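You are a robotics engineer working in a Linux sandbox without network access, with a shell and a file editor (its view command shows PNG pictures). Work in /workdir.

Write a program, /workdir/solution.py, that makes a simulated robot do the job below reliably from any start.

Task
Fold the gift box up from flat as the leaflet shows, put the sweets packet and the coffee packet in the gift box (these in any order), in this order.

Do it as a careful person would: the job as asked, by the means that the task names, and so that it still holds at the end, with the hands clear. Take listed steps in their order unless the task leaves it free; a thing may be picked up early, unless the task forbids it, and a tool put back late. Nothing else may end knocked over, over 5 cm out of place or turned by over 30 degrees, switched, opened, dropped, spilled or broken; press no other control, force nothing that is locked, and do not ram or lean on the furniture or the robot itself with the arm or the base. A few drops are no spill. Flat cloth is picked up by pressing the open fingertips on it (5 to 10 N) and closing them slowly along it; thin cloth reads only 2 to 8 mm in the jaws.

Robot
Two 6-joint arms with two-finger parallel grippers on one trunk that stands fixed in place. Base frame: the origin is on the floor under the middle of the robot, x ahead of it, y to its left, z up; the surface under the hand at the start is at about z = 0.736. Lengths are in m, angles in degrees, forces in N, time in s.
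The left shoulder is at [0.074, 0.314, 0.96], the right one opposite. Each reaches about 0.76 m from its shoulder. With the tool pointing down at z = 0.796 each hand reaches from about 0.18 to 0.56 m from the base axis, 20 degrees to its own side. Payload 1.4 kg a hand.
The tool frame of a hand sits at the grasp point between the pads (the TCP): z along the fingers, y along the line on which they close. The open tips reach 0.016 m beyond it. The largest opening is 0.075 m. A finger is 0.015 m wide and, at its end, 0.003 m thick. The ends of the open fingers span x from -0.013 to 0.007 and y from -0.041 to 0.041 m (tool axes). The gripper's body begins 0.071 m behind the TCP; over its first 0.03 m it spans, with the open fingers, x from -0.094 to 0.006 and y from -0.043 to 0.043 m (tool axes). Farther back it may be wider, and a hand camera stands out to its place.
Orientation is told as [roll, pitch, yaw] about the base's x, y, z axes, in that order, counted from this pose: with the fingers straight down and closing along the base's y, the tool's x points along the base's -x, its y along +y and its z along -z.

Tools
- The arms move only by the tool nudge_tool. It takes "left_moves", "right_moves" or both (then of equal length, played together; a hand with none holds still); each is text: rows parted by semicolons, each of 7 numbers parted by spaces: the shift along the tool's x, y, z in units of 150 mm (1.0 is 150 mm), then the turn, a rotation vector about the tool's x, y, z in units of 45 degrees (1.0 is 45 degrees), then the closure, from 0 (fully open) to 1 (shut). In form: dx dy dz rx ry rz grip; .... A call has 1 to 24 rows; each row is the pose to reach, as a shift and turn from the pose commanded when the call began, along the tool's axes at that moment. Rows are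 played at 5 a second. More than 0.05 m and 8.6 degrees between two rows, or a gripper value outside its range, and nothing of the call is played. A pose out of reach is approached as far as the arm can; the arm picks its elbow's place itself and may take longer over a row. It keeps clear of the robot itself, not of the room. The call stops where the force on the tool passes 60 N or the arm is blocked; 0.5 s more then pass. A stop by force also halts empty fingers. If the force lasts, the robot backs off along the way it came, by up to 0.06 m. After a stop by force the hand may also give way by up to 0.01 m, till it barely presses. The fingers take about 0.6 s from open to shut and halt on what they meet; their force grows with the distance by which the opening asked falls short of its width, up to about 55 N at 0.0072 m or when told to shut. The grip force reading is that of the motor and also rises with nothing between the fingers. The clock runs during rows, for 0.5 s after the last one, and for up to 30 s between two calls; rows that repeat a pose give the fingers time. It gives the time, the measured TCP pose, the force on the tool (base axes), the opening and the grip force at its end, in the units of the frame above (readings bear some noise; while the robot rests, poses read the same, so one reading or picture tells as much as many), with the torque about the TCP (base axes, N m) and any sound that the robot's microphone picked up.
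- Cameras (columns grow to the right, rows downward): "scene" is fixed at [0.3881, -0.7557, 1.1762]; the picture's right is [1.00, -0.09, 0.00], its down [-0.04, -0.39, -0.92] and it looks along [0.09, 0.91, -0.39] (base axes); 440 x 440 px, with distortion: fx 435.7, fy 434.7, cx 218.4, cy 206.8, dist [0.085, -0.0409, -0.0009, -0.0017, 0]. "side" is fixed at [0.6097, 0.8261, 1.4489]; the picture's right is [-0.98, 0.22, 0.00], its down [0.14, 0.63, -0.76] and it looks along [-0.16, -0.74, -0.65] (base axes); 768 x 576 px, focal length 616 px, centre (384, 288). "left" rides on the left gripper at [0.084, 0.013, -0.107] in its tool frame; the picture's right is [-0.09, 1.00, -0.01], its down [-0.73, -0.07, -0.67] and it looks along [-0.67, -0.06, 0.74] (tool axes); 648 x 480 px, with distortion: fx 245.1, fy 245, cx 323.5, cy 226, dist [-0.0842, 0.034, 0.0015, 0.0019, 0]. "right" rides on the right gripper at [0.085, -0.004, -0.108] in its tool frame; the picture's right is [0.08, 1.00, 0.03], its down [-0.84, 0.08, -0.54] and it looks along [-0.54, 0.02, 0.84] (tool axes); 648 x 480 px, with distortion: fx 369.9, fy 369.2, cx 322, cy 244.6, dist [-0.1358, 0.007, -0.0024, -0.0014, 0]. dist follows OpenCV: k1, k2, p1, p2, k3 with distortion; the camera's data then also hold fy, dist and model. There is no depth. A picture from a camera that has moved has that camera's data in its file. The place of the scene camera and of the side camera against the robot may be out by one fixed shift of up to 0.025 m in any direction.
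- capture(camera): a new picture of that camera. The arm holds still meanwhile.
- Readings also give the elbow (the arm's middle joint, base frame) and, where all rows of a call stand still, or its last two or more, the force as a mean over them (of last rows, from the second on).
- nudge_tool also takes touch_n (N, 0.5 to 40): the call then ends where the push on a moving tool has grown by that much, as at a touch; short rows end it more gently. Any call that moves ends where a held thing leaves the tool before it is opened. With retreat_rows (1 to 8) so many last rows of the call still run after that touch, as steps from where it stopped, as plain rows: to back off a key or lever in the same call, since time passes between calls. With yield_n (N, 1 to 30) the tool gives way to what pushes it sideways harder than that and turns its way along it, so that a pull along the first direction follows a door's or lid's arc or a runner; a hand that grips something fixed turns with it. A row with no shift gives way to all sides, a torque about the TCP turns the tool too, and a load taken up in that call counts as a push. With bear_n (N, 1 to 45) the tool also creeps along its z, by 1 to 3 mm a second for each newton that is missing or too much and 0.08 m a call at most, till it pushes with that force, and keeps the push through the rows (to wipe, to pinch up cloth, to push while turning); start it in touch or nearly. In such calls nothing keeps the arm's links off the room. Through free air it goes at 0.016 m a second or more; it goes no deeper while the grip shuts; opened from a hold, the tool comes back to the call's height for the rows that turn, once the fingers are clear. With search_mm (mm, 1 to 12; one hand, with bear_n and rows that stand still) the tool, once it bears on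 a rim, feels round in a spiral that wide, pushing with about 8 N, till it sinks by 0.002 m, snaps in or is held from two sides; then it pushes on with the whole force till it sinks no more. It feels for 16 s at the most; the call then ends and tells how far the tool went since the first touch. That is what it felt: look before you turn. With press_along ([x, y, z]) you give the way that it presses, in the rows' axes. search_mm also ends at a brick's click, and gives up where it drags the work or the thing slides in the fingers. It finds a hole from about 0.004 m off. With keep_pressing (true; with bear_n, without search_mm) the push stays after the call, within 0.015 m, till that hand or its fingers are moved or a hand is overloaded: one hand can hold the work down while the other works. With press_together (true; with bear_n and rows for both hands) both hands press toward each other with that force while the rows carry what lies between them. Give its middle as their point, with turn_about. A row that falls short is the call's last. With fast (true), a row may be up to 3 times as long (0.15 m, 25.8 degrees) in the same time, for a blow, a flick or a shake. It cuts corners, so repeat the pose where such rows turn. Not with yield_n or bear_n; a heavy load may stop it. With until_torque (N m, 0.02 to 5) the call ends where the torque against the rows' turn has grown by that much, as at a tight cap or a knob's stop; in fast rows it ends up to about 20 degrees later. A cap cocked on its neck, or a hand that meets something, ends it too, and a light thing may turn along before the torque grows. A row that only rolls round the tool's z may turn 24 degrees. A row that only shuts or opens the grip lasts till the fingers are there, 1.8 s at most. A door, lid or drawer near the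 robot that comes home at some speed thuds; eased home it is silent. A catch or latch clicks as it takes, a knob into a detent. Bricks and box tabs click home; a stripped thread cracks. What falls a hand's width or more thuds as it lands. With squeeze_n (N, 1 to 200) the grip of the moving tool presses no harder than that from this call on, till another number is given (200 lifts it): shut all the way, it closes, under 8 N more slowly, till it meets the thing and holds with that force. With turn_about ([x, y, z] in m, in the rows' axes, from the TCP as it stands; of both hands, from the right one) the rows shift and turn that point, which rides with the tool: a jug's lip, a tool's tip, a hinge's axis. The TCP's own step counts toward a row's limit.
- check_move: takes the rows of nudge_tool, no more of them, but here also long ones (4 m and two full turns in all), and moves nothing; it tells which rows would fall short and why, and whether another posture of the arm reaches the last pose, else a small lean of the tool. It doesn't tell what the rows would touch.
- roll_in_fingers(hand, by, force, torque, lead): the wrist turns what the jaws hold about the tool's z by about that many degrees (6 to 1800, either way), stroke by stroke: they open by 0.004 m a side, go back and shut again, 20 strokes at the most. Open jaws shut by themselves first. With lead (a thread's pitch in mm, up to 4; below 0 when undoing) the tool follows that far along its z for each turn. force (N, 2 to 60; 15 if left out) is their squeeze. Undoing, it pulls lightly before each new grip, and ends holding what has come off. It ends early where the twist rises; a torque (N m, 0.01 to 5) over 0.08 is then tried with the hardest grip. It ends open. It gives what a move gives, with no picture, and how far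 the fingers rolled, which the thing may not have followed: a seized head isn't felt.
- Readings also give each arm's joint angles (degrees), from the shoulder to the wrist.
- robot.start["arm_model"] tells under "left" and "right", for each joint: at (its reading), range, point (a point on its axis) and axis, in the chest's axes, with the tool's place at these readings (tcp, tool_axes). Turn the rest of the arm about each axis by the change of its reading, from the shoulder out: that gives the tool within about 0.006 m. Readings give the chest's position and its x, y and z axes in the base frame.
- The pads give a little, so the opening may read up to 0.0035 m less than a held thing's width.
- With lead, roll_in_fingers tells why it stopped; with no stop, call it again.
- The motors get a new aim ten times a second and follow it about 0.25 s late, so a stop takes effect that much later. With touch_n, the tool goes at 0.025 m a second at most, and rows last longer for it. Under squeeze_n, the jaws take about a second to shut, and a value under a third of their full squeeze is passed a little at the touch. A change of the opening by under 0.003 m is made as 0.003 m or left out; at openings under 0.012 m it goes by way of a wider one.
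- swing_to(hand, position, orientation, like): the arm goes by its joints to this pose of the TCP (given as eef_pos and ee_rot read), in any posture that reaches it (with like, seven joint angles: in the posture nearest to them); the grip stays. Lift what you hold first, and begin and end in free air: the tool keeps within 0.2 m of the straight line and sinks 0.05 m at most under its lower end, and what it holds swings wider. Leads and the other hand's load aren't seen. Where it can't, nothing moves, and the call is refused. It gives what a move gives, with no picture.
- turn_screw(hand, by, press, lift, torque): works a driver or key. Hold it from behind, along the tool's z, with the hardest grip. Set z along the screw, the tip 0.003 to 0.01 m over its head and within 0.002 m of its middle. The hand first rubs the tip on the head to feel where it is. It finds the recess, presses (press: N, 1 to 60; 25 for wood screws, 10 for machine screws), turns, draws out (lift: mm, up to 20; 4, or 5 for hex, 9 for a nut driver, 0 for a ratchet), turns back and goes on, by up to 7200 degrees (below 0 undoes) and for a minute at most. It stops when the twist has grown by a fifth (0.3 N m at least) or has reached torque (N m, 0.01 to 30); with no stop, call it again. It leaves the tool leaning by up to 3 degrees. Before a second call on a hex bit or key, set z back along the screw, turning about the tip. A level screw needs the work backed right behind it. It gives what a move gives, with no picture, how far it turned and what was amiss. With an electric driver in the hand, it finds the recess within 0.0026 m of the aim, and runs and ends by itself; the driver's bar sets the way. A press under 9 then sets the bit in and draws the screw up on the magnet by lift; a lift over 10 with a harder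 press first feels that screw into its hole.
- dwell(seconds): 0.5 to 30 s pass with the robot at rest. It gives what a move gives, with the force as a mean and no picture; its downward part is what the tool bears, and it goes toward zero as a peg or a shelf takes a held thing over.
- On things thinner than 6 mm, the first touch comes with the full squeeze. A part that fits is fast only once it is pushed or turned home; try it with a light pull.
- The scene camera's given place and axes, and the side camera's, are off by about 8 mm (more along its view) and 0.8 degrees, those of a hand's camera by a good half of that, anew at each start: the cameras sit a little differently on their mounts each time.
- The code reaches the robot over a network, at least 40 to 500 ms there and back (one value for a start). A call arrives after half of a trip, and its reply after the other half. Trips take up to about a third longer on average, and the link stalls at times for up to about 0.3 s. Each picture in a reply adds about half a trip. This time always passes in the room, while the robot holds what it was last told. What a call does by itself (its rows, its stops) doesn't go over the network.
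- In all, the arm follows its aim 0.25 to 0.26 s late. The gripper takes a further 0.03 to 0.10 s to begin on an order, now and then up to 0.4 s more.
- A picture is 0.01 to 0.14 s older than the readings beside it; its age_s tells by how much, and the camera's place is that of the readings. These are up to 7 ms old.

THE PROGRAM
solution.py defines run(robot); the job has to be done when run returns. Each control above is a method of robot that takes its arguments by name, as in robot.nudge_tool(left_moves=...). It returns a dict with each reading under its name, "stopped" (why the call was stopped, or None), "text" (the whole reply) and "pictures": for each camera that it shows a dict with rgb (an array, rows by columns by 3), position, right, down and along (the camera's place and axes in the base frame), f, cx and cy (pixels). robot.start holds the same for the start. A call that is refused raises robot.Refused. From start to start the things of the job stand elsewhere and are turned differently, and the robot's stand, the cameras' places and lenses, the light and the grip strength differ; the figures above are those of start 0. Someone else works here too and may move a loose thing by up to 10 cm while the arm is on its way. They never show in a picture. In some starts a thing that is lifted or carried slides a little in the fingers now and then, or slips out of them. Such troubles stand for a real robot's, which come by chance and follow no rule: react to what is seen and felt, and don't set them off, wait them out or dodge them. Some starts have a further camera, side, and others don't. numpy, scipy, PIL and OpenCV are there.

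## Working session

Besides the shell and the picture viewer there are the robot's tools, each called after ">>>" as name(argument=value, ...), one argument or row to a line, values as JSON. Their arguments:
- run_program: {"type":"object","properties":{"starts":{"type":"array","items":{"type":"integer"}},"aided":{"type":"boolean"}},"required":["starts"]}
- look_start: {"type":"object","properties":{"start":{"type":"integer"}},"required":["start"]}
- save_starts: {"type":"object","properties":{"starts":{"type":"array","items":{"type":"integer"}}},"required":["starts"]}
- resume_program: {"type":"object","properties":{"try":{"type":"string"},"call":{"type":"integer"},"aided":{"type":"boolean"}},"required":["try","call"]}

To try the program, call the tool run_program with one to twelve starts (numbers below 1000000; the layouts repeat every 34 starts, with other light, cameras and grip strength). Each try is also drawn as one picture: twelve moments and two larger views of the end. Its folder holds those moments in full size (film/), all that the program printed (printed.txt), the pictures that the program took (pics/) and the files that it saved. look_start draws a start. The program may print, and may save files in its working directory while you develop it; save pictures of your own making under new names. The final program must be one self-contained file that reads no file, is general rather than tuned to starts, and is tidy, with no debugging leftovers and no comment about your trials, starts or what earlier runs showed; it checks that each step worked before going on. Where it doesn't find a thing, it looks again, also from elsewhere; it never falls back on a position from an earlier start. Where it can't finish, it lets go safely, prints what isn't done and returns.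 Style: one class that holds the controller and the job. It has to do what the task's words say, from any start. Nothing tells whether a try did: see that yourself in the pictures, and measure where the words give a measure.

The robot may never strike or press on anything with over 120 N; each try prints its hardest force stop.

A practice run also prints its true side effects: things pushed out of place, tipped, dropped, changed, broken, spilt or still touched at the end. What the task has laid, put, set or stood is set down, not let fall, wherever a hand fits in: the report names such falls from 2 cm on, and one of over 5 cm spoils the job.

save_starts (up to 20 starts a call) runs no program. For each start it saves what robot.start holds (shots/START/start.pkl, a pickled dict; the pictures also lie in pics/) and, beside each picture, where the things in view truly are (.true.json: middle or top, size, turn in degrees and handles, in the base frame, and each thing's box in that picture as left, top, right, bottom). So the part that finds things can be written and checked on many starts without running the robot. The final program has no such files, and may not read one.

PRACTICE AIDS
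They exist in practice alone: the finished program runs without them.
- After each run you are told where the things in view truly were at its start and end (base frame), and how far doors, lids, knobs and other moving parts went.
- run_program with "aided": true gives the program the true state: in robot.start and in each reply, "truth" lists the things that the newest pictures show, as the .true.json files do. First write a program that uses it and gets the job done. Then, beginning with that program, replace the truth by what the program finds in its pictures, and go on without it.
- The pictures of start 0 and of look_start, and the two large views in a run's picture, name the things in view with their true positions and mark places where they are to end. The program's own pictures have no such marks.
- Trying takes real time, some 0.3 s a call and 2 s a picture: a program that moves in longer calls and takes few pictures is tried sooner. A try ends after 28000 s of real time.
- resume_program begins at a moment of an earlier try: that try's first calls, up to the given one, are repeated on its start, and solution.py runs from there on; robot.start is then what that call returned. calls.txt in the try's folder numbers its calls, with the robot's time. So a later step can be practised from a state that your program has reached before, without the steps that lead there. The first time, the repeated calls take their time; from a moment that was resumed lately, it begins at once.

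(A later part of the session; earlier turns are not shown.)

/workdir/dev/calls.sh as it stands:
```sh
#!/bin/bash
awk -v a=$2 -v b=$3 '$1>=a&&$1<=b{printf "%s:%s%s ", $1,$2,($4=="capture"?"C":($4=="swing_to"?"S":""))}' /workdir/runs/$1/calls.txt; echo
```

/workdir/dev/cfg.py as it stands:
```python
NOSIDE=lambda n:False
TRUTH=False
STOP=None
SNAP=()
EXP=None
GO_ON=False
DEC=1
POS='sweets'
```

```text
truly, at the end (base frame, m): gift box middle [0.385, -0.001, 0.747], turned 90.0 degrees; sweets packet middle [0.386, 0.045, 0.763], turned 180.0 degrees; gift box inside top [0.381, -0.001, 0.748], turned 90.0 degrees; coffee packet middle [0.385, -0.048, 0.764], turned -179.0 degrees; gift box right wall top middle [0.386, 0.104, 0.805], turned to 91.7 degrees (shut 90.0, open 0.0); gift box left wall top middle [0.385, -0.107, 0.805], turned to 89.4 degrees (shut 90.0, open 0.0); gift box right outer wall middle [0.386, 0.107, 0.776], turned to 89.5 degrees (shut 90.0, open 0.0); gift box left outer wall middle [0.385, -0.11, 0.776], turned to 89.5 degrees (shut 90.0, open 0.0); gift box left inner wall middle [0.385, -0.103, 0.776], turned to 89.9 degrees (shut 90.0, open 0.0); gift box right inner wall middle [0.386, 0.1, 0.776], turned to 87.6 degrees (shut 90.0, open 0.0); gift box right front ear middle [0.423, 0.104, 0.775], turned to 89.6 degrees (shut 90.0, open 0.0); gift box left front ear middle [0.422, -0.107, 0.775], turned to 89.6 degrees (shut 90.0, open 0.0); gift box left back ear middle [0.348, -0.106, 0.775], turned to 89.6 degrees (shut 90.0, open 0.0); gift box right back ear middle [0.349, 0.104, 0.775], turned to 89.6 degrees (shut 90.0, open 0.0); gift box front wall middle [0.452, -0.002, 0.776], turned to 89.3 degrees (shut 90.0, open 0.0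); gift box back wall middle [0.319, -0.001, 0.776], turned to 89.4 degrees (shut 90.0, open 0.0)
truly, parts that move: gift box right wall top turns from 90 (shut) to 0 (open) degrees: 0 at the start, 0 to 98.3 on the way, 91.7 at the end; gift box right inner wall turns from 90 (shut) to 0 (open) degrees: 0 at the start, 0 to 103.6 on the way, 87.6 at the end; gift box right outer wall turns from 90 (shut) to 0 (open) degrees: 0 at the start, 0 to 89.7 on the way, 89.5 at the end; gift box right front ear turns from 90 (shut) to 0 (open) degrees: 0 at the start, 0 to 157.8 on the way, 89.6 at the end; gift box left back ear turns from 90 (shut) to 0 (open) degrees: 0 at the start, -37.4 to 147 on the way, 89.6 at the end; gift box left outer wall turns from 90 (shut) to 0 (open) degrees: 0 at the start, -0.1 to 90.4 on the way, 89.5 at the end; gift box left wall top turns from 90 (shut) to 0 (open) degrees: 0 at the start, 0 to 98.1 on the way, 89.4 at the end; gift box left inner wall turns from 90 (shut) to 0 (open) degrees: 0 at the start, 0 to 110.2 on the way, 89.9 at the end
The box is folded and both packets are in it.

start 186: the program ran to its end; ended at 872 s after 557 calls; force stops 0; side effects: none; picture: runs/141_start186/film.png
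truly, at the start (base frame, m): gift box middle [0.425, -0.129, 0.738], turned -72.0 degrees; sweets packet middle [0.455, 0.266, 0.752], turned -27.0 degrees; gift box inside top [0.428, -0.128, 0.739], turned -72.0 degrees; coffee packet middle [0.431, -0.465, 0.754], turned 40.0 degrees; gift box right front ear middle [0.378, -0.286, 0.738], turned to 0.0 degrees (shut 90.0, open 0.0); gift box front wall middle [0.334, -0.159, 0.738], turned to 0.0 degrees (shut 90.0, open 0.0); gift box right outer wall middle [0.468, -0.259, 0.738], turned to 0.0 degrees (shut 90.0, open 0.0); gift box right wall top middle [0.478, -0.29, 0.738], turned to 0.0 degrees (shut 90.0, open 0.0); gift box right inner wall middle [0.488, -0.32, 0.738], turned to 0.0 degrees (shut 90.0, open 0.0); gift box left front ear middle [0.293, -0.031, 0.738], turned to 0.0 degrees (shut 90.0, open 0.0); gift box right back ear middle [0.557, -0.227, 0.738], turned to 0.0 degrees (shut 90.0, open 0.0); gift box back wall middle [0.516, -0.099, 0.738], turned to 0.0 degrees (shut 90.0, open 0.0); gift box left outer wall middle [0.381, 0.002, 0.738], turned to 0.0 degrees (shut 90.0, open 0.0); gift box left wall top middle [0.371, 0.032, 0.738], turned to 0.0 degrees (shut 90.0, open 0.0); gift box left inner wall middle [0.361, 0.063, 0.738], turned to 0.0 degrees (shut 90.0, open 0.0); gift box left back ear middle [0.472, 0.029, 0.738], turned to 0.0 degrees (shut 90.0, open 0.0)
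truly, at the end (base frame, m): gift box middle [0.378, -0.007, 0.738], turned -92.0 degrees; sweets packet middle [0.383, 0.038, 0.755], turned -2.0 degrees; gift box inside top [0.382, -0.008, 0.739], turned -92.0 degrees; coffee packet middle [0.372, -0.054, 0.757], turned -2.0 degrees; gift box right wall top middle [0.374, -0.113, 0.795], turned to 93.5 degrees (shut 90.0, open 0.0); gift box left wall top middle [0.383, 0.098, 0.796], turned to 87.4 degrees (shut 90.0, open 0.0); gift box right outer wall middle [0.374, -0.116, 0.767], turned to 89.5 degrees (shut 90.0, open 0.0); gift box left outer wall middle [0.383, 0.101, 0.767], turned to 89.5 degrees (shut 90.0, open 0.0); gift box right inner wall middle [0.374, -0.109, 0.767], turned to 85.8 degrees (shut 90.0, open 0.0); gift box right back ear middle [0.411, -0.114, 0.766], turned to 89.6 degrees (shut 90.0, open 0.0); gift box left inner wall middle [0.383, 0.094, 0.767], turned to 91.8 degrees (shut 90.0, open 0.0); gift box right front ear middle [0.337, -0.111, 0.766], turned to 89.6 degrees (shut 90.0, open 0.0); gift box left front ear middle [0.346, 0.099, 0.766], turned to 89.6 degrees (shut 90.0, open 0.0); gift box left back ear middle [0.42, 0.096, 0.766], turned to 89.6 degrees (shut 90.0, open 0.0); gift box back wall middle [0.445, -0.01, 0.767], turned to 89.3 degrees (shut 90.0, open 0.0); gift box front wall middle [0.312, -0.005, 0.767], turned to 89.5 degrees (shut 90.0, open 0.0)
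truly, parts that move: gift box right front ear turns from 90 (shut) to 0 (open) degrees: 0 at the start, -18.4 to 151.8 on the way, 89.6 at the end; gift box front wall turns from 90 (shut) to 0 (open) degrees: 0 at the start, 0 to 145.5 on the way, 89.5 at the end; gift box right outer wall turns from 90 (shut) to 0 (open) degrees: 0 at the start, 0 to 90.4 on the way, 89.5 at the end; gift box right wall top turns from 90 (shut) to 0 (open) degrees: 0 at the start, -1.1 to 98.8 on the way, 93.5 at the end; gift box right inner wall turns from 90 (shut) to 0 (open) degrees: 0 at the start, -0.9 to 107.6 on the way, 85.8 at the end; gift box left front ear turns from 90 (shut) to 0 (open) degrees: 0 at the start, -18.4 to 147.9 on the way, 89.6 at the end; gift box right back ear turns from 90 (shut) to 0 (open) degrees: 0 at the start, 0 to 154.4 on the way, 89.6 at the end; gift box back wall turns from 90 (shut) to 0 (open) degrees: 0 at the start, 0 to 111.8 on the way, 89.3 at the end
Setback with raising the long walls: the wall has slipped out of the jaws
The box is folded and both packets are in it.

start 187: the program ran to its end; ended at 967 s after 604 calls; force stops 0; side effects: none; picture: runs/141_start187/film.png
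truly, at the start (base frame, m): gift box middle [0.496, 0.061, 0.732], turned 125.0 degrees; sweets packet middle [0.575, 0.279, 0.746], turned -89.0 degrees; gift box inside top [0.492, 0.059, 0.733], turned 125.0 degrees; coffee packet middle [0.529, -0.42, 0.747], turned 41.0 degrees; gift box left back ear middle [0.497, -0.103, 0.732], turned to 0.0 degrees (shut 90.0, open 0.0); gift box back wall middle [0.418, 0.006, 0.732], turned to 0.0 degrees (shut 90.0, open 0.0); gift box left outer wall middle [0.575, -0.051, 0.732], turned to 0.0 degrees (shut 90.0, open 0.0); gift box left wall top middle [0.594, -0.078, 0.732], turned to 0.0 degrees (shut 90.0, open 0.0); gift box left inner wall middle [0.612, -0.104, 0.732], turned to 0.0 degrees (shut 90.0, open 0.0); gift box right back ear middle [0.341, 0.116, 0.732], turned to 0.0 degrees (shut 90.0, open 0.0); gift box right inner wall middle [0.379, 0.226, 0.732], turned to 0.0 degrees (shut 90.0, open 0.0); gift box right wall top middle [0.398, 0.2, 0.732], turned to 0.0 degrees (shut 90.0, open 0.0); gift box left front ear middle [0.651, 0.005, 0.732], turned to 0.0 degrees (shut 90.0, open 0.0); gift box right outer wall middle [0.416, 0.173, 0.732], turned to 0.0 degrees (shut 90.0, open 0.0); gift box front wall middle [0.574, 0.116, 0.732], turned to 0.0 degrees (shut 90.0, open 0.0); gift box right front ear middle [0.495, 0.225, 0.732], turned to 0.0 degrees (shut 90.0, open 0.0)
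truly, at the end (base frame, m): gift box middle [0.391, 0.0, 0.732], turned 89.0 degrees; sweets packet middle [0.386, 0.045, 0.749], turned -1.0 degrees; gift box inside top [0.387, 0.0, 0.733], turned 89.0 degrees; coffee packet middle [0.388, -0.047, 0.749], turned -1.0 degrees; gift box left wall top middle [0.39, -0.105, 0.79], turned to 86.8 degrees (shut 90.0, open 0.0); gift box right wall top middle [0.392, 0.106, 0.79], turned to 90.4 degrees (shut 90.0, open 0.0); gift box left outer wall middle [0.39, -0.108, 0.761], turned to 89.5 degrees (shut 90.0, open 0.0); gift box left inner wall middle [0.39, -0.101, 0.762], turned to 92.5 degrees (shut 90.0, open 0.0); gift box right outer wall middle [0.392, 0.109, 0.761], turned to 89.5 degrees (shut 90.0, open 0.0); gift box left front ear middle [0.427, -0.105, 0.76], turned to 89.6 degrees (shut 90.0, open 0.0); gift box right inner wall middle [0.392, 0.102, 0.761], turned to 88.9 degrees (shut 90.0, open 0.0); gift box left back ear middle [0.353, -0.104, 0.76], turned to 89.6 degrees (shut 90.0, open 0.0); gift box right front ear middle [0.429, 0.105, 0.76], turned to 89.6 degrees (shut 90.0, open 0.0); gift box right back ear middle [0.355, 0.106, 0.76], turned to 89.6 degrees (shut 90.0, open 0.0); gift box front wall middle [0.458, 0.0, 0.761], turned to 89.2 degrees (shut 90.0, open 0.0); gift box back wall middle [0.324, 0.001, 0.761], turned to 89.4 degrees (shut 90.0, open 0.0)
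truly, parts that move: gift box left back ear turns from 90 (shut) to 0 (open) degrees: 0 at the start, -27.8 to 148.5 on the way, 89.6 at the end; gift box back wall turns from 90 (shut) to 0 (open) degrees: 0 at the start, 0 to 148.3 on the way, 89.4 at the end; gift box left outer wall turns from 90 (shut) to 0 (open) degrees: 0 at the start, 0 to 90.4 on the way, 89.5 at the end; gift box left wall top turns from 90 (shut) to 0 (open) degrees: 0 at the start, 0 to 98.2 on the way, 86.8 at the end; gift box left inner wall turns from 90 (shut) to 0 (open) degrees: 0 at the start, 0 to 107.7 on the way, 92.5 at the end; gift box right back ear turns from 90 (shut) to 0 (open) degrees: 0 at the start, -27.8 to 147.2 on the way, 89.6 at the end; gift box right inner wall turns from 90 (shut) to 0 (open) degrees: 0 at the start, -1 to 107.5 on the way, 88.9 at the end; gift box right wall top turns from 90 (shut) to 0 (open) degrees: 0 at the start, -0.9 to 98.8 on the way, 90.4 at the end
Setback with putting the sweets aside: a finger came down on the sweets packet
The box is folded and both packets are in it.

start 189: the program ran to its end; ended at 1352 s after 859 calls; force stops 0; side effects: none; picture: runs/141_start189/film.png
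truly, at the start (base frame, m): gift box middle [0.496, -0.136, 0.738], turned 57.0 degrees; sweets packet middle [0.616, 0.179, 0.751], turned -137.0 degrees; gift box inside top [0.493, -0.133, 0.74], turned 57.0 degrees; coffee packet middle [0.678, -0.342, 0.753], turned 69.0 degrees; gift box left inner wall middle [0.385, -0.304, 0.738], turned to 0.0 degrees (shut 90.0, open 0.0); gift box left wall top middle [0.403, -0.278, 0.738], turned to 0.0 degrees (shut 90.0, open 0.0); gift box left outer wall middle [0.421, -0.25, 0.738], turned to 0.0 degrees (shut 90.0, open 0.0); gift box left front ear middle [0.501, -0.3, 0.738], turned to 0.0 degrees (shut 90.0, open 0.0); gift box left back ear middle [0.344, -0.196, 0.738], turned to 0.0 degrees (shut 90.0, open 0.0)
truly, at the end (base frame, m): gift box middle [0.395, 0.003, 0.738], turned 90.0 degrees; sweets packet middle [0.402, 0.205, 0.787], turned 85.0 degrees; gift box inside top [0.391, 0.003, 0.74], turned 90.0 degrees; coffee packet middle [0.453, -0.365, 0.753], turned 0.0 degrees; gift box left wall top middle [0.396, -0.102, 0.796], turned to 88.8 degrees (shut 90.0, open 0.0); gift box right wall top middle [0.395, 0.108, 0.796], turned to 89.7 degrees (shut 90.0, open 0.0); gift box left outer wall middle [0.396, -0.106, 0.767], turned to 89.5 degrees (shut 90.0, open 0.0); gift box right outer wall middle [0.395, 0.112, 0.767], turned to 89.5 degrees (shut 90.0, open 0.0); gift box left inner wall middle [0.396, -0.098, 0.768], turned to 90.5 degrees (shut 90.0, open 0.0); gift box right inner wall middle [0.395, 0.104, 0.768], turned to 89.6 degrees (shut 90.0, open 0.0); gift box right front ear middle [0.432, 0.108, 0.766], turned to 89.6 degrees (shut 90.0, open 0.0); gift box left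 front ear middle [0.433, -0.102, 0.766], turned to 89.6 degrees (shut 90.0, open 0.0); gift box left back ear middle [0.359, -0.102, 0.766], turned to 89.6 degrees (shut 90.0, open 0.0); gift box right back ear middle [0.358, 0.108, 0.766], turned to 89.6 degrees (shut 90.0, open 0.0); gift box front wall middle [0.462, 0.004, 0.767], turned to 89.5 degrees (shut 90.0, open 0.0); gift box back wall middle [0.329, 0.003, 0.767], turned to 89.6 degrees (shut 90.0, open 0.0)
truly, parts that move: gift box left inner wall turns from 90 (shut) to 0 (open) degrees: 0 at the start, 0 to 108.9 on the way, 90.5 at the end; gift box left wall top turns from 90 (shut) to 0 (open) degrees: 0 at the start, 0 to 98.2 on the way, 88.8 at the end; gift box left outer wall turns from 90 (shut) to 0 (open) degrees: 0 at the start, 0 to 89.9 on the way, 89.5 at the end; gift box left front ear turns from 90 (shut) to 0 (open) degrees: 0 at the start, 0 to 161.2 on the way, 89.6 at the end; gift box left back ear turns from 90 (shut) to 0 (open) degrees: 0 at the start, -25.4 to 149.3 on the way, 89.6 at the end; gift box right back ear turns from 90 (shut) to 0 (open) degrees: 0 at the start, -25.4 to 143.2 on the way, 89.6 at the end; gift box back wall turns from 90 (shut) to 0 (open) degrees: 0 at the start, 0 to 147.7 on the way, 89.6 at the end; gift box right outer wall turns from 90 (shut) to 0 (open) degrees: 0 at the start, 0 to 90.5 on the way, 89.5 at the end
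Stopped: packing the packets did not succeed. Not done: pack packets

start 190: the program ran to its end; ended at 1102 s after 797 calls; force stops 0; side effects: none; picture: runs/141_start190/film.png
truly, at the start (base frame, m): gift box middle [0.456, -0.147, 0.736], turned -112.0 degrees; sweets packet middle [0.537, 0.13, 0.749], turned -17.0 degrees; gift box inside top [0.459, -0.148, 0.738], turned -112.0 degrees; coffee packet middle [0.274, -0.425, 0.752], turned -147.0 degrees; gift box right wall top middle [0.392, -0.304, 0.736], turned to 0.0 degrees (shut 90.0, open 0.0); gift box right inner wall middle [0.38, -0.334, 0.736], turned to 0.0 degrees (shut 90.0, open 0.0); gift box right outer wall middle [0.404, -0.274, 0.736], turned to 0.0 degrees (shut 90.0, open 0.0); gift box right front ear middle [0.318, -0.236, 0.736], turned to 0.0 degrees (shut 90.0, open 0.0); gift box right back ear middle [0.493, -0.307, 0.736], turned to 0.0 degrees (shut 90.0, open 0.0); gift box front wall middle [0.367, -0.111, 0.736], turned to 0.0 degrees (shut 90.0, open 0.0); gift box back wall middle [0.544, -0.182, 0.736], turned to 0.0 degrees (shut 90.0, open 0.0); gift box left front ear middle [0.419, 0.014, 0.736], turned to 0.0 degrees (shut 90.0, open 0.0); gift box left outer wall middle [0.507, -0.019, 0.736], turned to 0.0 degrees (shut 90.0, open 0.0); gift box left back ear middle [0.593, -0.057, 0.736], turned to 0.0 degrees (shut 90.0, open 0.0); leaflet middle [0.734, -0.224, 0.867], turned -89.0 degrees; gift box left wall top middle [0.519, 0.011, 0.736], turned to 0.0 degrees (shut 90.0, open 0.0)
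truly, at the end (base frame, m): gift box middle [0.384, -0.001, 0.736], turned -89.0 degrees; sweets packet middle [0.382, 0.047, 0.752], turned 1.0 degrees; gift box inside top [0.388, -0.001, 0.737], turned -89.0 degrees; coffee packet middle [0.38, -0.048, 0.755], turned -178.0 degrees; gift box right wall top middle [0.386, -0.106, 0.794], turned to 89.7 degrees (shut 90.0, open 0.0); gift box left wall top middle [0.383, 0.105, 0.794], turned to 90.7 degrees (shut 90.0, open 0.0); gift box right outer wall middle [0.386, -0.109, 0.765], turned to 89.5 degrees (shut 90.0, open 0.0); gift box right inner wall middle [0.385, -0.102, 0.765], turned to 89.6 degrees (shut 90.0, open 0.0); gift box left outer wall middle [0.383, 0.108, 0.765], turned to 89.5 degrees (shut 90.0, open 0.0); gift box right front ear middle [0.349, -0.106, 0.764], turned to 89.6 degrees (shut 90.0, open 0.0); gift box right back ear middle [0.423, -0.105, 0.764], turned to 89.6 degrees (shut 90.0, open 0.0); gift box left inner wall middle [0.383, 0.101, 0.765], turned to 88.6 degrees (shut 90.0, open 0.0); gift box left back ear middle [0.42, 0.105, 0.764], turned to 89.6 degrees (shut 90.0, open 0.0); gift box left front ear middle [0.346, 0.104, 0.764], turned to 89.6 degrees (shut 90.0, open 0.0); gift box front wall middle [0.317, -0.001, 0.765], turned to 89.4 degrees (shut 90.0, open 0.0); gift box back wall middle [0.451, 0.0, 0.765], turned to 89.0 degrees (shut 90.0, open 0.0)
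truly, parts that move: gift box right wall top turns from 90 (shut) to 0 (open) degrees: 0 at the start, 0 to 97.8 on the way, 89.7 at the end; gift box right inner wall turns from 90 (shut) to 0 (open) degrees: 0 at the start, 0 to 108.1 on the way, 89.6 at the end; gift box right outer wall turns from 90 (shut) to 0 (open) degrees: 0 at the start, -0.2 to 90.4 on the way, 89.5 at the end; gift box right front ear turns from 90 (shut) to 0 (open) degrees: 0 at the start, -27.8 to 144.5 on the way, 89.6 at the end; gift box right back ear turns from 90 (shut) to 0 (open) degrees: 0 at the start, 0 to 153.1 on the way, 89.6 at the end; gift box front wall turns from 90 (shut) to 0 (open) degrees: 0 at the start, 0 to 148.5 on the way, 89.4 at the end; gift box back wall turns from 90 (shut) to 0 (open) degrees: 0 at the start, 0 to 112.8 on the way, 89 at the end; gift box left front ear turns from 90 (shut) to 0 (open) degrees: 0 at the start, -27.8 to 143.5 on the way, 89.6 at the end
The box is folded and both packets are in it.

start 191: the program ran to its end; ended at 1133 s after 648 calls; force stops 0; side effects: none; picture: runs/141_start191/film.png
truly, at the start (base frame, m): gift box middle [0.479, 0.035, 0.739], turned 140.0 degrees; sweets packet middle [0.489, 0.367, 0.752], turned 110.0 degrees; gift box inside top [0.476, 0.032, 0.741], turned 140.0 degrees; coffee packet middle [0.596, -0.278, 0.755], turned -77.0 degrees; gift box right inner wall middle [0.325, 0.165, 0.739], turned to 0.0 degrees (shut 90.0, open 0.0); gift box right wall top middle [0.349, 0.145, 0.739], turned to 0.0 degrees (shut 90.0, open 0.0); gift box right outer wall middle [0.374, 0.124, 0.739], turned to 0.0 degrees (shut 90.0, open 0.0); gift box right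 back ear middle [0.315, 0.05, 0.739], turned to 0.0 degrees (shut 90.0, open 0.0); gift box right front ear middle [0.437, 0.194, 0.739], turned to 0.0 degrees (shut 90.0, open 0.0); gift box back wall middle [0.417, -0.038, 0.739], turned to 0.0 degrees (shut 90.0, open 0.0); gift box front wall middle [0.541, 0.108, 0.739], turned to 0.0 degrees (shut 90.0, open 0.0); gift box left outer wall middle [0.584, -0.054, 0.739], turned to 0.0 degrees (shut 90.0, open 0.0); gift box left back ear middle [0.521, -0.124, 0.739], turned to 0.0 degrees (shut 90.0, open 0.0); gift box left front ear middle [0.643, 0.02, 0.739], turned to 0.0 degrees (shut 90.0, open 0.0); gift box left wall top middle [0.608, -0.075, 0.739], turned to 0.0 degrees (shut 90.0, open 0.0)
truly, at the end (base frame, m): gift box middle [0.369, -0.002, 0.739], turned 89.0 degrees; sweets packet middle [0.368, 0.044, 0.755], turned 179.0 degrees; gift box inside top [0.365, -0.002, 0.741], turned 89.0 degrees; coffee packet middle [0.365, -0.048, 0.758], turned 179.0 degrees; gift box right wall top middle [0.371, 0.103, 0.797], turned to 94.4 degrees (shut 90.0, open 0.0); gift box left wall top middle [0.366, -0.107, 0.797], turned to 91.9 degrees (shut 90.0, open 0.0); gift box right outer wall middle [0.371, 0.106, 0.768], turned to 89.5 degrees (shut 90.0, open 0.0); gift box left outer wall middle [0.366, -0.111, 0.768], turned to 89.5 degrees (shut 90.0, open 0.0); gift box right inner wall middle [0.371, 0.099, 0.768], turned to 84.8 degrees (shut 90.0, open 0.0); gift box left inner wall middle [0.366, -0.103, 0.768], turned to 87.4 degrees (shut 90.0, open 0.0); gift box right back ear middle [0.334, 0.104, 0.767], turned to 89.6 degrees (shut 90.0, open 0.0); gift box right front ear middle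 [0.408, 0.102, 0.767], turned to 89.6 degrees (shut 90.0, open 0.0); gift box left front ear middle [0.403, -0.108, 0.767], turned to 89.6 degrees (shut 90.0, open 0.0); gift box left back ear middle [0.329, -0.106, 0.767], turned to 89.6 degrees (shut 90.0, open 0.0); gift box back wall middle [0.302, -0.001, 0.768], turned to 89.4 degrees (shut 90.0, open 0.0); gift box front wall middle [0.436, -0.003, 0.768], turned to 89.3 degrees (shut 90.0, open 0.0)
truly, parts that move: gift box right inner wall turns from 90 (shut) to 0 (open) degrees: 0 at the start, 0 to 100 on the way, 84.8 at the end; gift box right wall top turns from 90 (shut) to 0 (open) degrees: 0 at the start, 0 to 98.4 on the way, 94.4 at the end; gift box right outer wall turns from 90 (shut) to 0 (open) degrees: 0 at the start, 0 to 90.4 on the way, 89.5 at the end; gift box right back ear turns from 90 (shut) to 0 (open) degrees: 0 at the start, -28.1 to 146.8 on the way, 89.6 at the end; gift box right front ear turns from 90 (shut) to 0 (open) degrees: 0 at the start, 0 to 155.7 on the way, 89.6 at the end; gift box back wall turns from 90 (shut) to 0 (open) degrees: 0 at the start, 0 to 148.7 on the way, 89.4 at the end; gift box front wall turns from 90 (shut) to 0 (open) degrees: 0 at the start, 0 to 112.8 on the way, 89.3 at the end; gift box left outer wall turns from 90 (shut) to 0 (open) degrees: 0 at the start, 0 to 89.9 on the way, 89.5 at the end
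The box is folded and both packets are in it.

start 192: the program ran to its end; ended at 968 s after 648 calls; force stops 0; side effects: none; picture: runs/141_start192/film.png
truly, at the start (base frame, m): gift box middle [0.367, -0.139, 0.747], turned -86.0 degrees; sweets packet middle [0.348, 0.305, 0.76], turned -14.0 degrees; gift box inside top [0.371, -0.139, 0.748], turned -86.0 degrees; coffee packet middle [0.245, -0.373, 0.762], turned -18.0 degrees; gift box right inner wall middle [0.38, -0.34, 0.747], turned to 0.0 degrees (shut 90.0, open 0.0); gift box right wall top middle [0.378, -0.308, 0.747], turned to 0.0 degrees (shut 90.0, open 0.0); gift box left front ear middle [0.263, -0.011, 0.747], turned to 0.0 degrees (shut 90.0, open 0.0); gift box right outer wall middle [0.376, -0.276, 0.747], turned to 0.0 degrees (shut 90.0, open 0.0); gift box left inner wall middle [0.353, 0.062, 0.747], turned to 0.0 degrees (shut 90.0, open 0.0); gift box left wall top middle [0.355, 0.031, 0.747], turned to 0.0 degrees (shut 90.0, open 0.0); gift box left outer wall middle [0.357, -0.002, 0.747], turned to 0.0 degrees (shut 90.0, open 0.0); gift box right front ear middle [0.282, -0.28, 0.747], turned to 0.0 degrees (shut 90.0, open 0.0); gift box right back ear middle [0.47, -0.267, 0.747], turned to 0.0 degrees (shut 90.0, open 0.0); gift box left back ear middle [0.452, 0.002, 0.747], turned to 0.0 degrees (shut 90.0, open 0.0); gift box front wall middle [0.271, -0.145, 0.747], turned to 0.0 degrees (shut 90.0, open 0.0); gift box back wall middle [0.462, -0.133, 0.747], turned to 0.0 degrees (shut 90.0, open 0.0)
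truly, at the end (base frame, m): gift box middle [0.377, 0.003, 0.747], turned -92.0 degrees; sweets packet middle [0.378, 0.048, 0.763], turned -1.0 degrees; gift box inside top [0.381, 0.003, 0.748], turned -92.0 degrees; coffee packet middle [0.372, -0.044, 0.765], turned -2.0 degrees; gift box right wall top middle [0.374, -0.102, 0.805], turned to 89.5 degrees (shut 90.0, open 0.0); gift box left wall top middle [0.38, 0.108, 0.805], turned to 93.1 degrees (shut 90.0, open 0.0); gift box right outer wall middle [0.374, -0.105, 0.776], turned to 89.5 degrees (shut 90.0, open 0.0); gift box right inner wall middle [0.374, -0.098, 0.776], turned to 89.7 degrees (shut 90.0, open 0.0); gift box left outer wall middle [0.38, 0.112, 0.776], turned to 89.5 degrees (shut 90.0, open 0.0); gift box right back ear middle [0.411, -0.103, 0.775], turned to 89.6 degrees (shut 90.0, open 0.0); gift box right front ear middle [0.337, -0.101, 0.775], turned to 89.6 degrees (shut 90.0, open 0.0); gift box left inner wall middle [0.38, 0.105, 0.776], turned to 86.2 degrees (shut 90.0, open 0.0); gift box left front ear middle [0.343, 0.109, 0.775], turned to 89.6 degrees (shut 90.0, open 0.0); gift box left back ear middle [0.417, 0.107, 0.775], turned to 89.6 degrees (shut 90.0, open 0.0); gift box back wall middle [0.444, 0.001, 0.776], turned to 89.2 degrees (shut 90.0, open 0.0); gift box front wall middle [0.31, 0.005, 0.776], turned to 89.4 degrees (shut 90.0, open 0.0)
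truly, parts that move: gift box right inner wall turns from 90 (shut) to 0 (open) degrees: 0 at the start, 0 to 109.4 on the way, 89.7 at the end; gift box right wall top turns from 90 (shut) to 0 (open) degrees: 0 at the start, 0 to 97.9 on the way, 89.5 at the end; gift box left front ear turns from 90 (shut) to 0 (open) degrees: 0 at the start, -22.7 to 145.7 on the way, 89.6 at the end; gift box right outer wall turns from 90 (shut) to 0 (open) degrees: 0 at the start, 0 to 89.9 on the way, 89.5 at the end; gift box left inner wall turns from 90 (shut) to 0 (open) degrees: 0 at the start, 0 to 108.8 on the way, 86.2 at the end; gift box left wall top turns from 90 (shut) to 0 (open) degrees: 0 at the start, 0 to 98.3 on the way, 93.1 at the end; gift box left outer wall turns from 90 (shut) to 0 (open) degrees: 0 at the start, 0 to 90.4 on the way, 89.5 at the end; gift box right front ear turns from 90 (shut) to 0 (open) degrees: 0 at the start, -22.7 to 146.4 on the way, 89.6 at the end
The box is folded and both packets are in it.
```

```bash
cd /workdir; ls runs/141_start189/pics | grep png | grep -v "scene\|side" | sed 's/.png//;s/_left/L/;s/_right/R/' | tail -90 | tr '\n' ' '; cat dev/pp.py; cat dev/pk.py | head -30
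```

```text
381L 387L 388R 398R 408R 414L 415R 425R 435R 441R 471R 483R 489R 495L 496R 506L 533L 545L 551L 557L 558R 562L 610L 611R 616L 617R 627L 628R 632L 633R 637L 638R 642L 643R 647L 648R 658L 664L 670L 671R 675L 676R 686R 692R 698L 699R 703L 704R 714R 720R 726L 727R 731L 732R 742R 748R 754L 755R 759L 760R 770R 776R 782L 783R 787L 788R 798R 804R 810L 811R 815L 816R 826R 832R 838L 839R 843L 844R 854R 860R 866L 867R 871L 872R 882R 888R 894L 895R 899L 900R """pp.py COLS RUN:n RUN:n ... montage of pics"""
import sys,cv2,glob,numpy as np
n=int(sys.argv[1]); T=[]
for a in sys.argv[2:]:
    run,k=a.split(':')
    for j in k.split(','):
        f=glob.glob(f'/workdir/runs/{run}/pics/{int(j):03d}_*.png')[0]; im=cv2.resize(cv2.imread(f),(1600//n,1200//n),interpolation=cv2.INTER_AREA); cv2.putText(im,f.split('/')[-1],(4,16),0,0.55,(0,255,255),2); T.append(im)
T+=[T[0]*0]*(-len(T)%n); cv2.imwrite('/workdir/tmp/m.png',np.vstack([np.hstack(T[i:i+n]) for i in range(0,len(T),n)]))
"""pk.py RUN N...: show packet looks"""
import sys,pickle; sys.path.insert(0,'/workdir/dev')
from prog import *
def load(run,n):
    D=pickle.load(open(f'/workdir/runs/{run}/look{n:03d}.pkl','rb')); s=GiftBoxPacker.__new__(GiftBoxPacker); s.__dict__.update(D['snap']); V=[]
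    for name,pic,arm in D['pics']:
        pic={**pic,'rgb':cv2.imdecode(pic['rgb'],-1)}; v=s.view(name,pic); v.rgb=pic['rgb']; V.append(v)
    return s,V,D
if __name__=='__main__':
    T=[]
    for a in sys.argv[1:]:
        run,n=a.split(':'); s,V,D=load(run,int(n)); name,args=D['args']; p,sc=s.locate_packet(name,V,*args); print(a,name,p.round(),round(sc/len(V),2))
        for v in V:
            im=v.rgb.copy(); e=v.colours[name]; im[(e>-0.9)&(v.light>0.3)]=(0,160,255); im[e>0.1]=(0,255,0); im[e>0.9]=(255,255,0); cv2.circle(im,np.int32(project(v,s.camera(v)[0],np.r_[p[:2],s.table()+15])).tolist(),25,(255,0,255),2); T.append(cv2.resize(im,(432,320)))
    T+=[T[0]*0]*(-len(T)%3); cv2.imwrite('/workdir/tmp/m.png',np.vstack([np.hstack(T[i:i+3]) for i in range(0,len(T),3)])[...,::-1])
```

View /workdir/runs/141_start189/film.png

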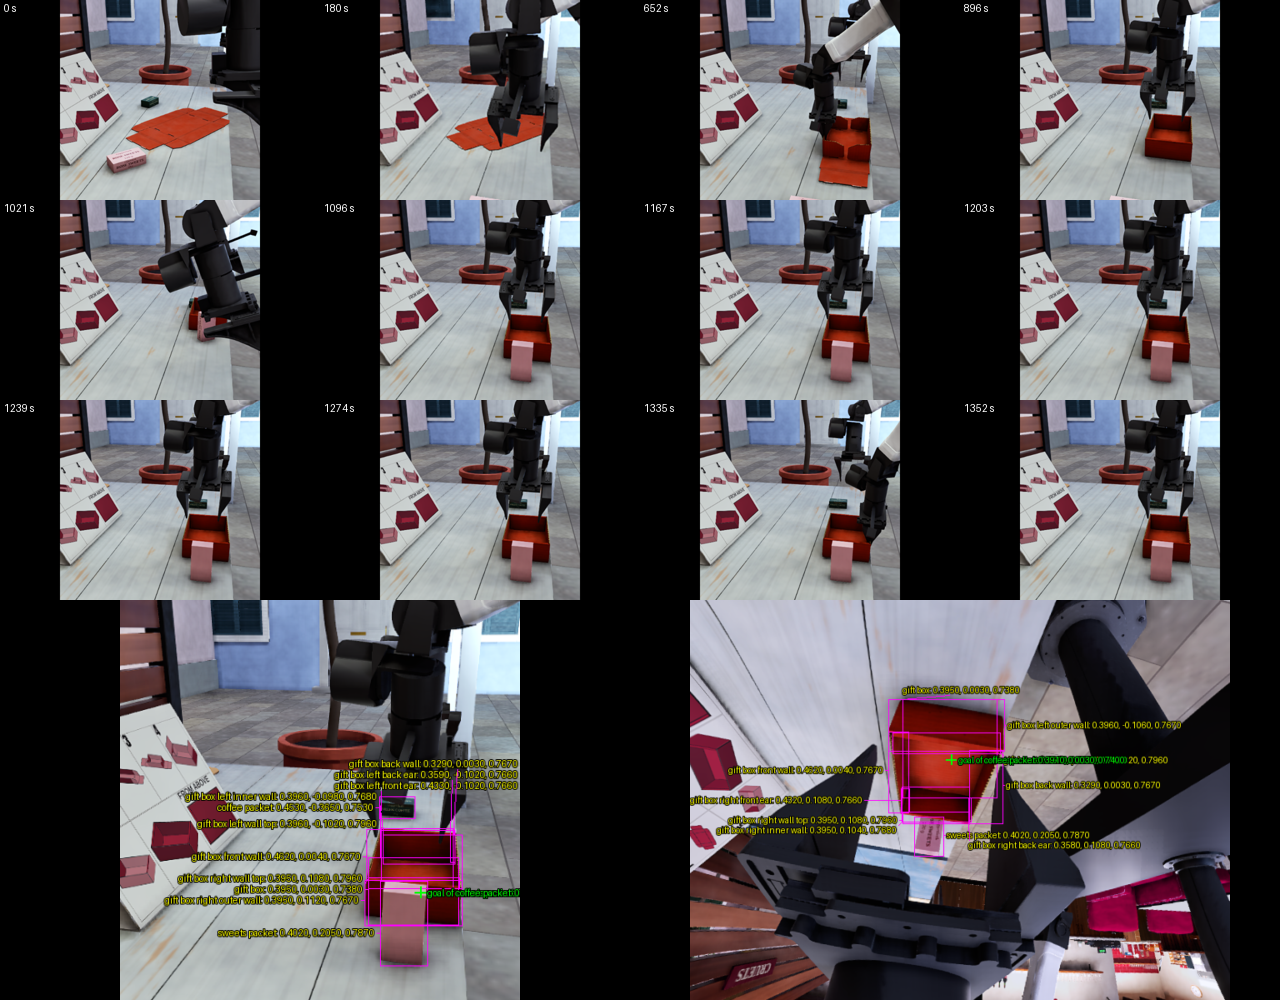

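```bash
cd /workdir && ls runs/141_start189/pics | grep png | awk -F_ '$1>=558&&$1<=676' | tr '\n' ' '; dev/calls.sh 141_start189 605 650; python3 dev/pp.py 4 141_start189:562,610,616,617,615,627,626,628,632,637,642,647; cat runs/141_start189/printed.txt
```

```text
558_right.png 562_left.png 608_scene.png 609_side.png 610_left.png 611_right.png 614_scene.png 615_side.png 616_left.png 617_right.png 625_scene.png 626_side.png 627_left.png 628_right.png 630_scene.png 631_side.png 632_left.png 633_right.png 635_scene.png 636_side.png 637_left.png 638_right.png 640_scene.png 641_side.png 642_left.png 643_right.png 645_scene.png 646_side.png 647_left.png 648_right.png 656_scene.png 657_side.png 658_left.png 662_scene.png 663_side.png 664_left.png 668_scene.png 669_side.png 670_left.png 671_right.png 673_scene.png 674_side.png 675_left.png 676_right.png 605:1021.9C 606:1027.1 607:1028.5 608:1030.3 609:1032.7 610:1035.6 611:1037.1 612:1041.4 613:1041.6C 614:1042.1C 615:1042.5C 616:1045.1 617:1046.7 618:1048.7 619:1049.0C 620:1049.4C 621:1049.8C 622:1052.0 623:1053.5 624:1055.5 625:1055.8C 626:1056.3C 627:1056.7C 628:1057.2C 629:1059.6 630:1059.9C 631:1060.3C 632:1060.8C 633:1061.2C 634:1065.8 635:1067.2 636:1069.0 637:1071.4 638:1073.6 639:1075.2 640:1077.2 641:1077.5C 642:1077.9C 643:1078.3C 644:1080.9 645:1082.5 646:1084.5 647:1084.8C 648:1085.2C 649:1085.7C 650:1087.9 
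Stopped: packing the packets did not succeed. Not done: pack packets
```

View /workdir/tmp/m.png

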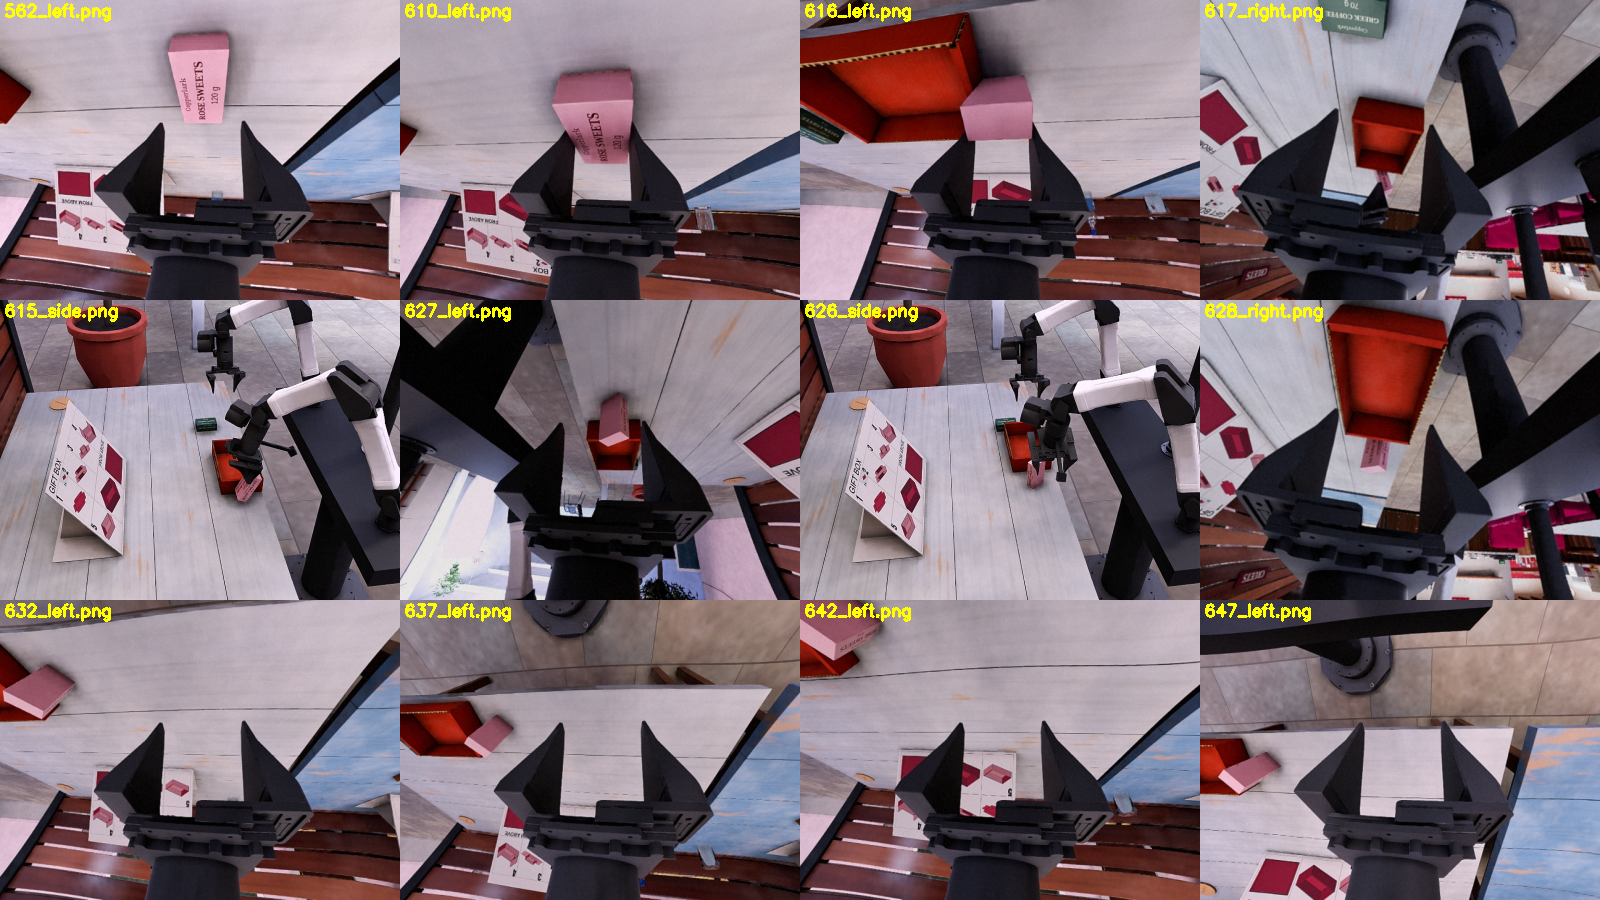

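```bash
cd /workdir && cat runs/141_start189/pics/616_left.json | tr -d ' \n' | cut -c1-700; echo; ls runs/141_start189/pics | head -12 | tr '\n' ' '; echo; ls shots | tr '\n' ' '; echo; cat dev/devrun.py | cut -c1-330; cat dev/ed.py; cat dev/sol_dev.py; grep -n -A14 "^def adopt\|^def repack" dev/exp.py | cut -c1-260
```

```text
{"position":[0.2743,0.0593,0.9165],"right":[0.2086,0.977,-0.0441],"down":[0.4548,-0.057,0.8888],"along":[0.8659,-0.2055,-0.4562],"f":243.7,"cx":316.7,"cy":238.9,"fy":243.6,"dist":[-0.0807,0.0225,0.0005,-0.0006,0],"model":"radial","age_s":0.067}

000_left.json 000_left.png 000_right.json 000_right.png 000_scene.json 000_scene.png 000_side.json 000_side.png 005_scene.json 005_scene.png 006_side.json 006_side.png 
0 1 10 11 12 13 14 15 154 16 17 18 19 2 20 21 22 23 24 25 26 27 28 29 3 30 300 301 302 303 304 305 306 307 308 309 31 310 311 312 313 314 315 316 317 318 32 320 321 322 323 324 325 326 327 328 329 33 330 331 332 333 334 335 336 337 338 339 340 341 342 343 344 345 346 347 348 349 350 351 352 353 354 355 356 357 358 359 4 5 6 7 8 9 
"""logging / resuming subclass"""
import sys,os,pickle,copy,time,glob,importlib,traceback,builtins
sys.path.insert(0,'/workdir/dev')
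import prog
from prog import *
import cfg
I=lambda v:str(np.round(v).astype(int).tolist()).replace(' ','')
ORDER=[('wall',-1),('wall',1)]+[c for s in SIDES for c in(('ear',-1,s),('ear',1,s),('outer',s),('top',s),('inner',s))]
def fmt(a):
    g=lambda i,j:','.join('-' if a.get(c) is None else f'{a[c]:.{cfg.DEC if c[0] in ("outer","top","inner") and a[c]>30 else 0}f}' for c in ORDER[i:j]).replace('-0','0')
    return f"W[{g(0,2)}] L[{g(2,4)}|{g(4,7)}] R[{g(7,9)}|{g(9,12)}]".replace('|0,0,0','').replace(' L[0,0]','').replace(' R[0,0]','')
class Spy:
    def __init__(s,robot,dev): s._r=robot; s._d=dev; s.start=robot.start; s.Refused=robot.Refused
    def __getattr__(s,n):
        def f(**k):
            r=getattr(s._r,n)(**k); s._d.heard(r); return r
        return f
class Dev(GiftBoxPacker):
    def __init__(s,robot):
        s.f=open('log.txt','a'); s.th={}; s.names={}; s.fresh=set(); s.stage=0; s.nlook=0; s.t0=time.time(); s.states=[]
        prog.print=lambda *a:s.log('PRINT',*a)
        if robot.start['time']>0.05:
            S=pickle.load(open('/workdir/tmp/state.pkl','rb')); s.carried=None; s.slips=dict.fromkeys(SIDES,0); s.__dict__.update(S); s.robot=Spy(robot,s); s.views=[]; s.log('resumed',S['reading']['time'],robot.start['time'])
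        else:
            super().__init__(Spy(robot,s))
        n=int(os.getcwd().rsplit('start',1)[1]) if 'start' in os.getcwd() else 0
        if cfg.NOSIDE(n): s.fixed_cameras=['scene']
        s.log('cams',s.fixed_cameras); s.heard(robot.start)
    def log(s,*a): print(*a,file=s.f); s.f.flush()
    def heard(s,r):
        if 'truth' in r:
            s.fresh={t['name'] for t in r['truth']}; s.th.update({t['name']:t for t in r['truth']})
        for l in r['text'].split('\n'):
            if not l.startswith(('left_','right_','chest','time','left joints','right joints','taken','stops so far')): s.log('   !!',l[:200])
    def true_place(s):
        t=s.th['gift box']; y0=s.place()[2]; y=t['yaw']-90; a,c='gift box left outer wall','gift box right outer wall'
        if a in s.fresh and c in s.fresh:
            d=np.array(s.th[a]['pivot'])-s.th[c]['pivot']; y=np.degrees(np.arctan2(d[1],d[0]))-90
        return np.array([t['centre'][0]*1e3,t['centre'][1]*1e3,(y-y0+90)%180-90+y0])
    def true_angles(s):
        B=inverse(s.on_table(s.true_place())); o={}
        for n,t in s.th.items():
            if 'now' not in t: continue
            if n in s.fresh:
                x,y=(int(v) for v in np.sign(carry(B,np.array(t['pivot'])*1e3)[:2]))
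                s.names[n]=('ear',x,y) if 'ear' in n else ('outer',y) if 'outer' in n else ('top',y) if 'top' in n else ('inner',y) if 'inner' in n else ('wall',x)
            if n in s.names: o[s.names[n]]=t['now']
        return o
    def note(s,tag,side):
        if tag=='stride':
            s.strides=getattr(s,'strides',[])+[f"{s.width(side):.1f}"+(f"@{s.squeeze(side):.1f}" if s.squeeze(side)>0.5 else '')]; return
        if tag=='gripped': s.log('ALL',*s.strides); s.log('STRIDES',len(s.strides),*s.strides[-7:],'W',[t['size'][1] for n,t in sorted(s.th.items()) if 'packet' in n]); s.strides=[]
        if tag in('tilt','pre'):
            force,torque=(s.read(side,n)@s.read_pose(side)[:3,:3] for n in('force','wrist_torque'))
            wall=np.sign(carry(inverse(s.on_table(s.place()))@s.tool(side),TIP)[0])
            tag+=f" c{side*wall*(1000*torque-np.cross(TIP,force))[0]/min(force[2],-10):.0f}"
        s.keep(tag,False); o=f"  {len(s.states)-1}[{tag}] {s.reading['time']:.0f}s "; B=s.on_table(s.place())
        if 'gift box' in s.th: o+=f"m{I(s.true_place()+s.err-s.place())}"+(f" tilt{s.th['gift box']['tilt']}" if s.th['gift box']['tilt'] else '')+' '+fmt(s.true_angles())
        s.log(o+f" |{SIDE_NAME[side][0]} {I(carry(inverse(B)@s.tool(side),s.arms[side].point))} lag{I(s.lag(side))} F{I(s.read(side,'force'))} w{s.width(side):.0f} g{s.read(side,'grasp_force'):.1f}")
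        if tag in cfg.SNAP: s.robot.capture(camera=s.fixed_cameras[-1])
    def view(s,name,picture):
        v=super().view(name,picture); v.pic={**picture,'rgb':cv2.imencode('.png',picture['rgb'])[1]}
        v.arm=copy.deepcopy(s.arms.get(name)); return v
    def snapshot(s):
        d={k:v for k,v in vars(s).items() if k not in('robot','f','views','states','t0','grasp','note','seat_tabs')}; d['reading']={k:v for k,v in s.reading.items() if k!='pictures'}; return copy.deepcopy(d)
    def record(s,kind,views,args,snap):
        s.nlook+=1; pickle.dump(dict(kind=kind,snap=snap,args=args,pics=[(v.name,v.pic,v.arm) for v in views]),open(f'look{s.nlook:03d}.pkl','wb'))
    def locate_box(s,*a,**k):
        s.record('box',s.views,(a,k),s.snapshot()); q=super().locate_box(*a,**k); o=f"look{s.nlook} {s.reading['time']:.0f}s q{q:.2f} {I(s.place())} {fmt({c:s.angle(*c) for c in ORDER})}"
        if 'gift box' in s.th:
            s.err=s.place()-s.true_place(); T=s.true_angles(); o+=f" err{I(s.err)} z{s.table()-s.th['gift box']['foot_top_z'][0]*1e3:.0f}"
            if max([abs(s.angle(*c)-v) for c,v in T.items()]+[0])>4: o+=' TRUE '+fmt(T)
            if cfg.TRUTH:
                for c,v in T.items(): s.state[SLOT[c]]=v
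                q=1
        s.log(o); return q
    def perr(s,name):
        t=s.th.get(name+' packet')
        if not t: return ''
        d=s.packets[name]-[t['centre'][0]*1e3,t['centre'][1]*1e3,t['yaw']]; d[2]=(d[2]+90)%180-90; return f'err{I(d)}'+(f" tilt{t['tilt']}" if t['tilt'] else '')
    def locate_packet(s,name,views,*a):
        s.record('packet',views,(name,a),s.snapshot()); o=super().locate_packet(name,views,*a); s.scores=getattr(s,'scores',[])[-1:]+[round(o[1]/len(views),2)]; return o
    def find_packet(s,name,**k): super().find_packet(name,**k); s.log(f'find{s.nlook}',name,I(s.packets[name]),s.scores,s.perr(name))
    def look_under_hand(s,name,side):
        o=super().look_under_hand(name,side); s.log(f'under{s.nlook}',name,I(s.packets[name]),s.scores[-1],s.perr(name)); return o
    def note_table_edge(s): super().note_table_edge(); s.log('edge',round(s.table_edge),'offsets',*[s.offsets(h).round(1) for h in SIDES],*[I(s.state[SLOT['mount',h]][:3]) for h in SIDES])
    def keep(s,goal,say=True):
        f=open('states.pkl','ab'); pickle.dump(s.snapshot(),f); f.close(); s.states.append(goal)
        if say: s.log(f'== {len(s.states)-1} {goal}')
    def achieve(s,goal,done,action,*a):
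        def act():
            s.keep(goal)
            if s.states.count(goal)>(16 if 'rais' in goal else 2 if 'roll' in goal else 4): raise KeyError('dev limit')
            action()
        return super().achieve(goal,done,act,*a)
    def work(s):
        names=['prepare','make_room','raise_walls','fold_ears','fold_ends','pack_packets']
        try:
            if cfg.EXP:
                import exp; getattr(exp,cfg.EXP)(s)
                if not cfg.GO_ON: return
            while s.stage<len(names):
                getattr(s,names[s.stage])(); s.stage+=1
                if names[s.stage-1]==cfg.STOP: s.keep('end'); break
            s.log('DONE')
        except RuntimeError as e: s.log('GAVE UP',e); s.let_go()
        except KeyError as e: s.log('GAVE UP',e)
        except Exception: s.log(traceback.format_exc()[-900:])
        s.log(f"time {s.reading['time']:.0f} real {time.time()-s.t0:.0f} cpu {time.process_time():.0f}")
import glob
def rep(a,b,n=1):
    hits=[f for f in sorted(glob.glob('/workdir/src/*.py')) if a in open(f).read()]
    c=sum(open(f).read().count(a) for f in hits)
    if c!=n: print('!! MISMATCH',c,repr(a[:70])); return
    for f in hits: s=open(f).read(); open(f,'w').write(s.replace(a,b))
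def method(name,text):
    """replace a whole method (or delete it with text='')"""
    import re
    for f in sorted(glob.glob('/workdir/src/*.py')):
        s=open(f).read(); m=re.search(r'(    @staticmethod\n)?    def '+name+r'\(.*?(?=\n    (def |@|# ---)|\n\ndef |\Z)',s,re.S)
        if m: open(f,'w').write(s[:m.start()]+(text.strip('\n')+'\n' if text else '')+(s[m.end()+(not text):] or ('\n' if text else ''))); return
    print('!! NO METHOD',name)
import sys; sys.path.insert(0,'/workdir/dev')
from devrun import Dev
def run(robot):
    Dev(robot).work()
130:def adopt(s,side=LEFT):
131-    old=s.read_joints(-side); s.reading=s.robot.start; arm=s.arms[-side]; d=s.read_joints(-side)-old; arm.goal=arm.goal+d; arm.motors=arm.motors+d
132-    s.take_up_reading(side); s.arms[side].opening=OPEN; s.synchronise(side); s.clicks=0; s.doubt_end(side); s.look()
133-def popped(s):
134-    adopt(s); s.keep('adopted'); s.press_end_home(LEFT)
135-    for _ in range(2):
136-        if s.stays_rolled(LEFT): break
137-        s.keep('reroll'); s.roll_end_over(LEFT)
138-    s.keep('end')
139-def reroll(s):
140-    seat=s.seat_tabs; s.seat_tabs=lambda side:s.grip(side,60)
141-    for _ in range(3):
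142-        s.keep('reroll'); s.roll_end_over(LEFT)
143-    del s.seat_tabs; s.keep('end')
144-def relock(s):
--
174:def repack(s):
175-    s.reading=s.robot.start; s.carried=None
176-    for h in SIDES: s.take_up_reading(h); s.arms[h].opening=OPEN; s.synchronise(h)
177-    s.look_round(); s.pack_packets()
```

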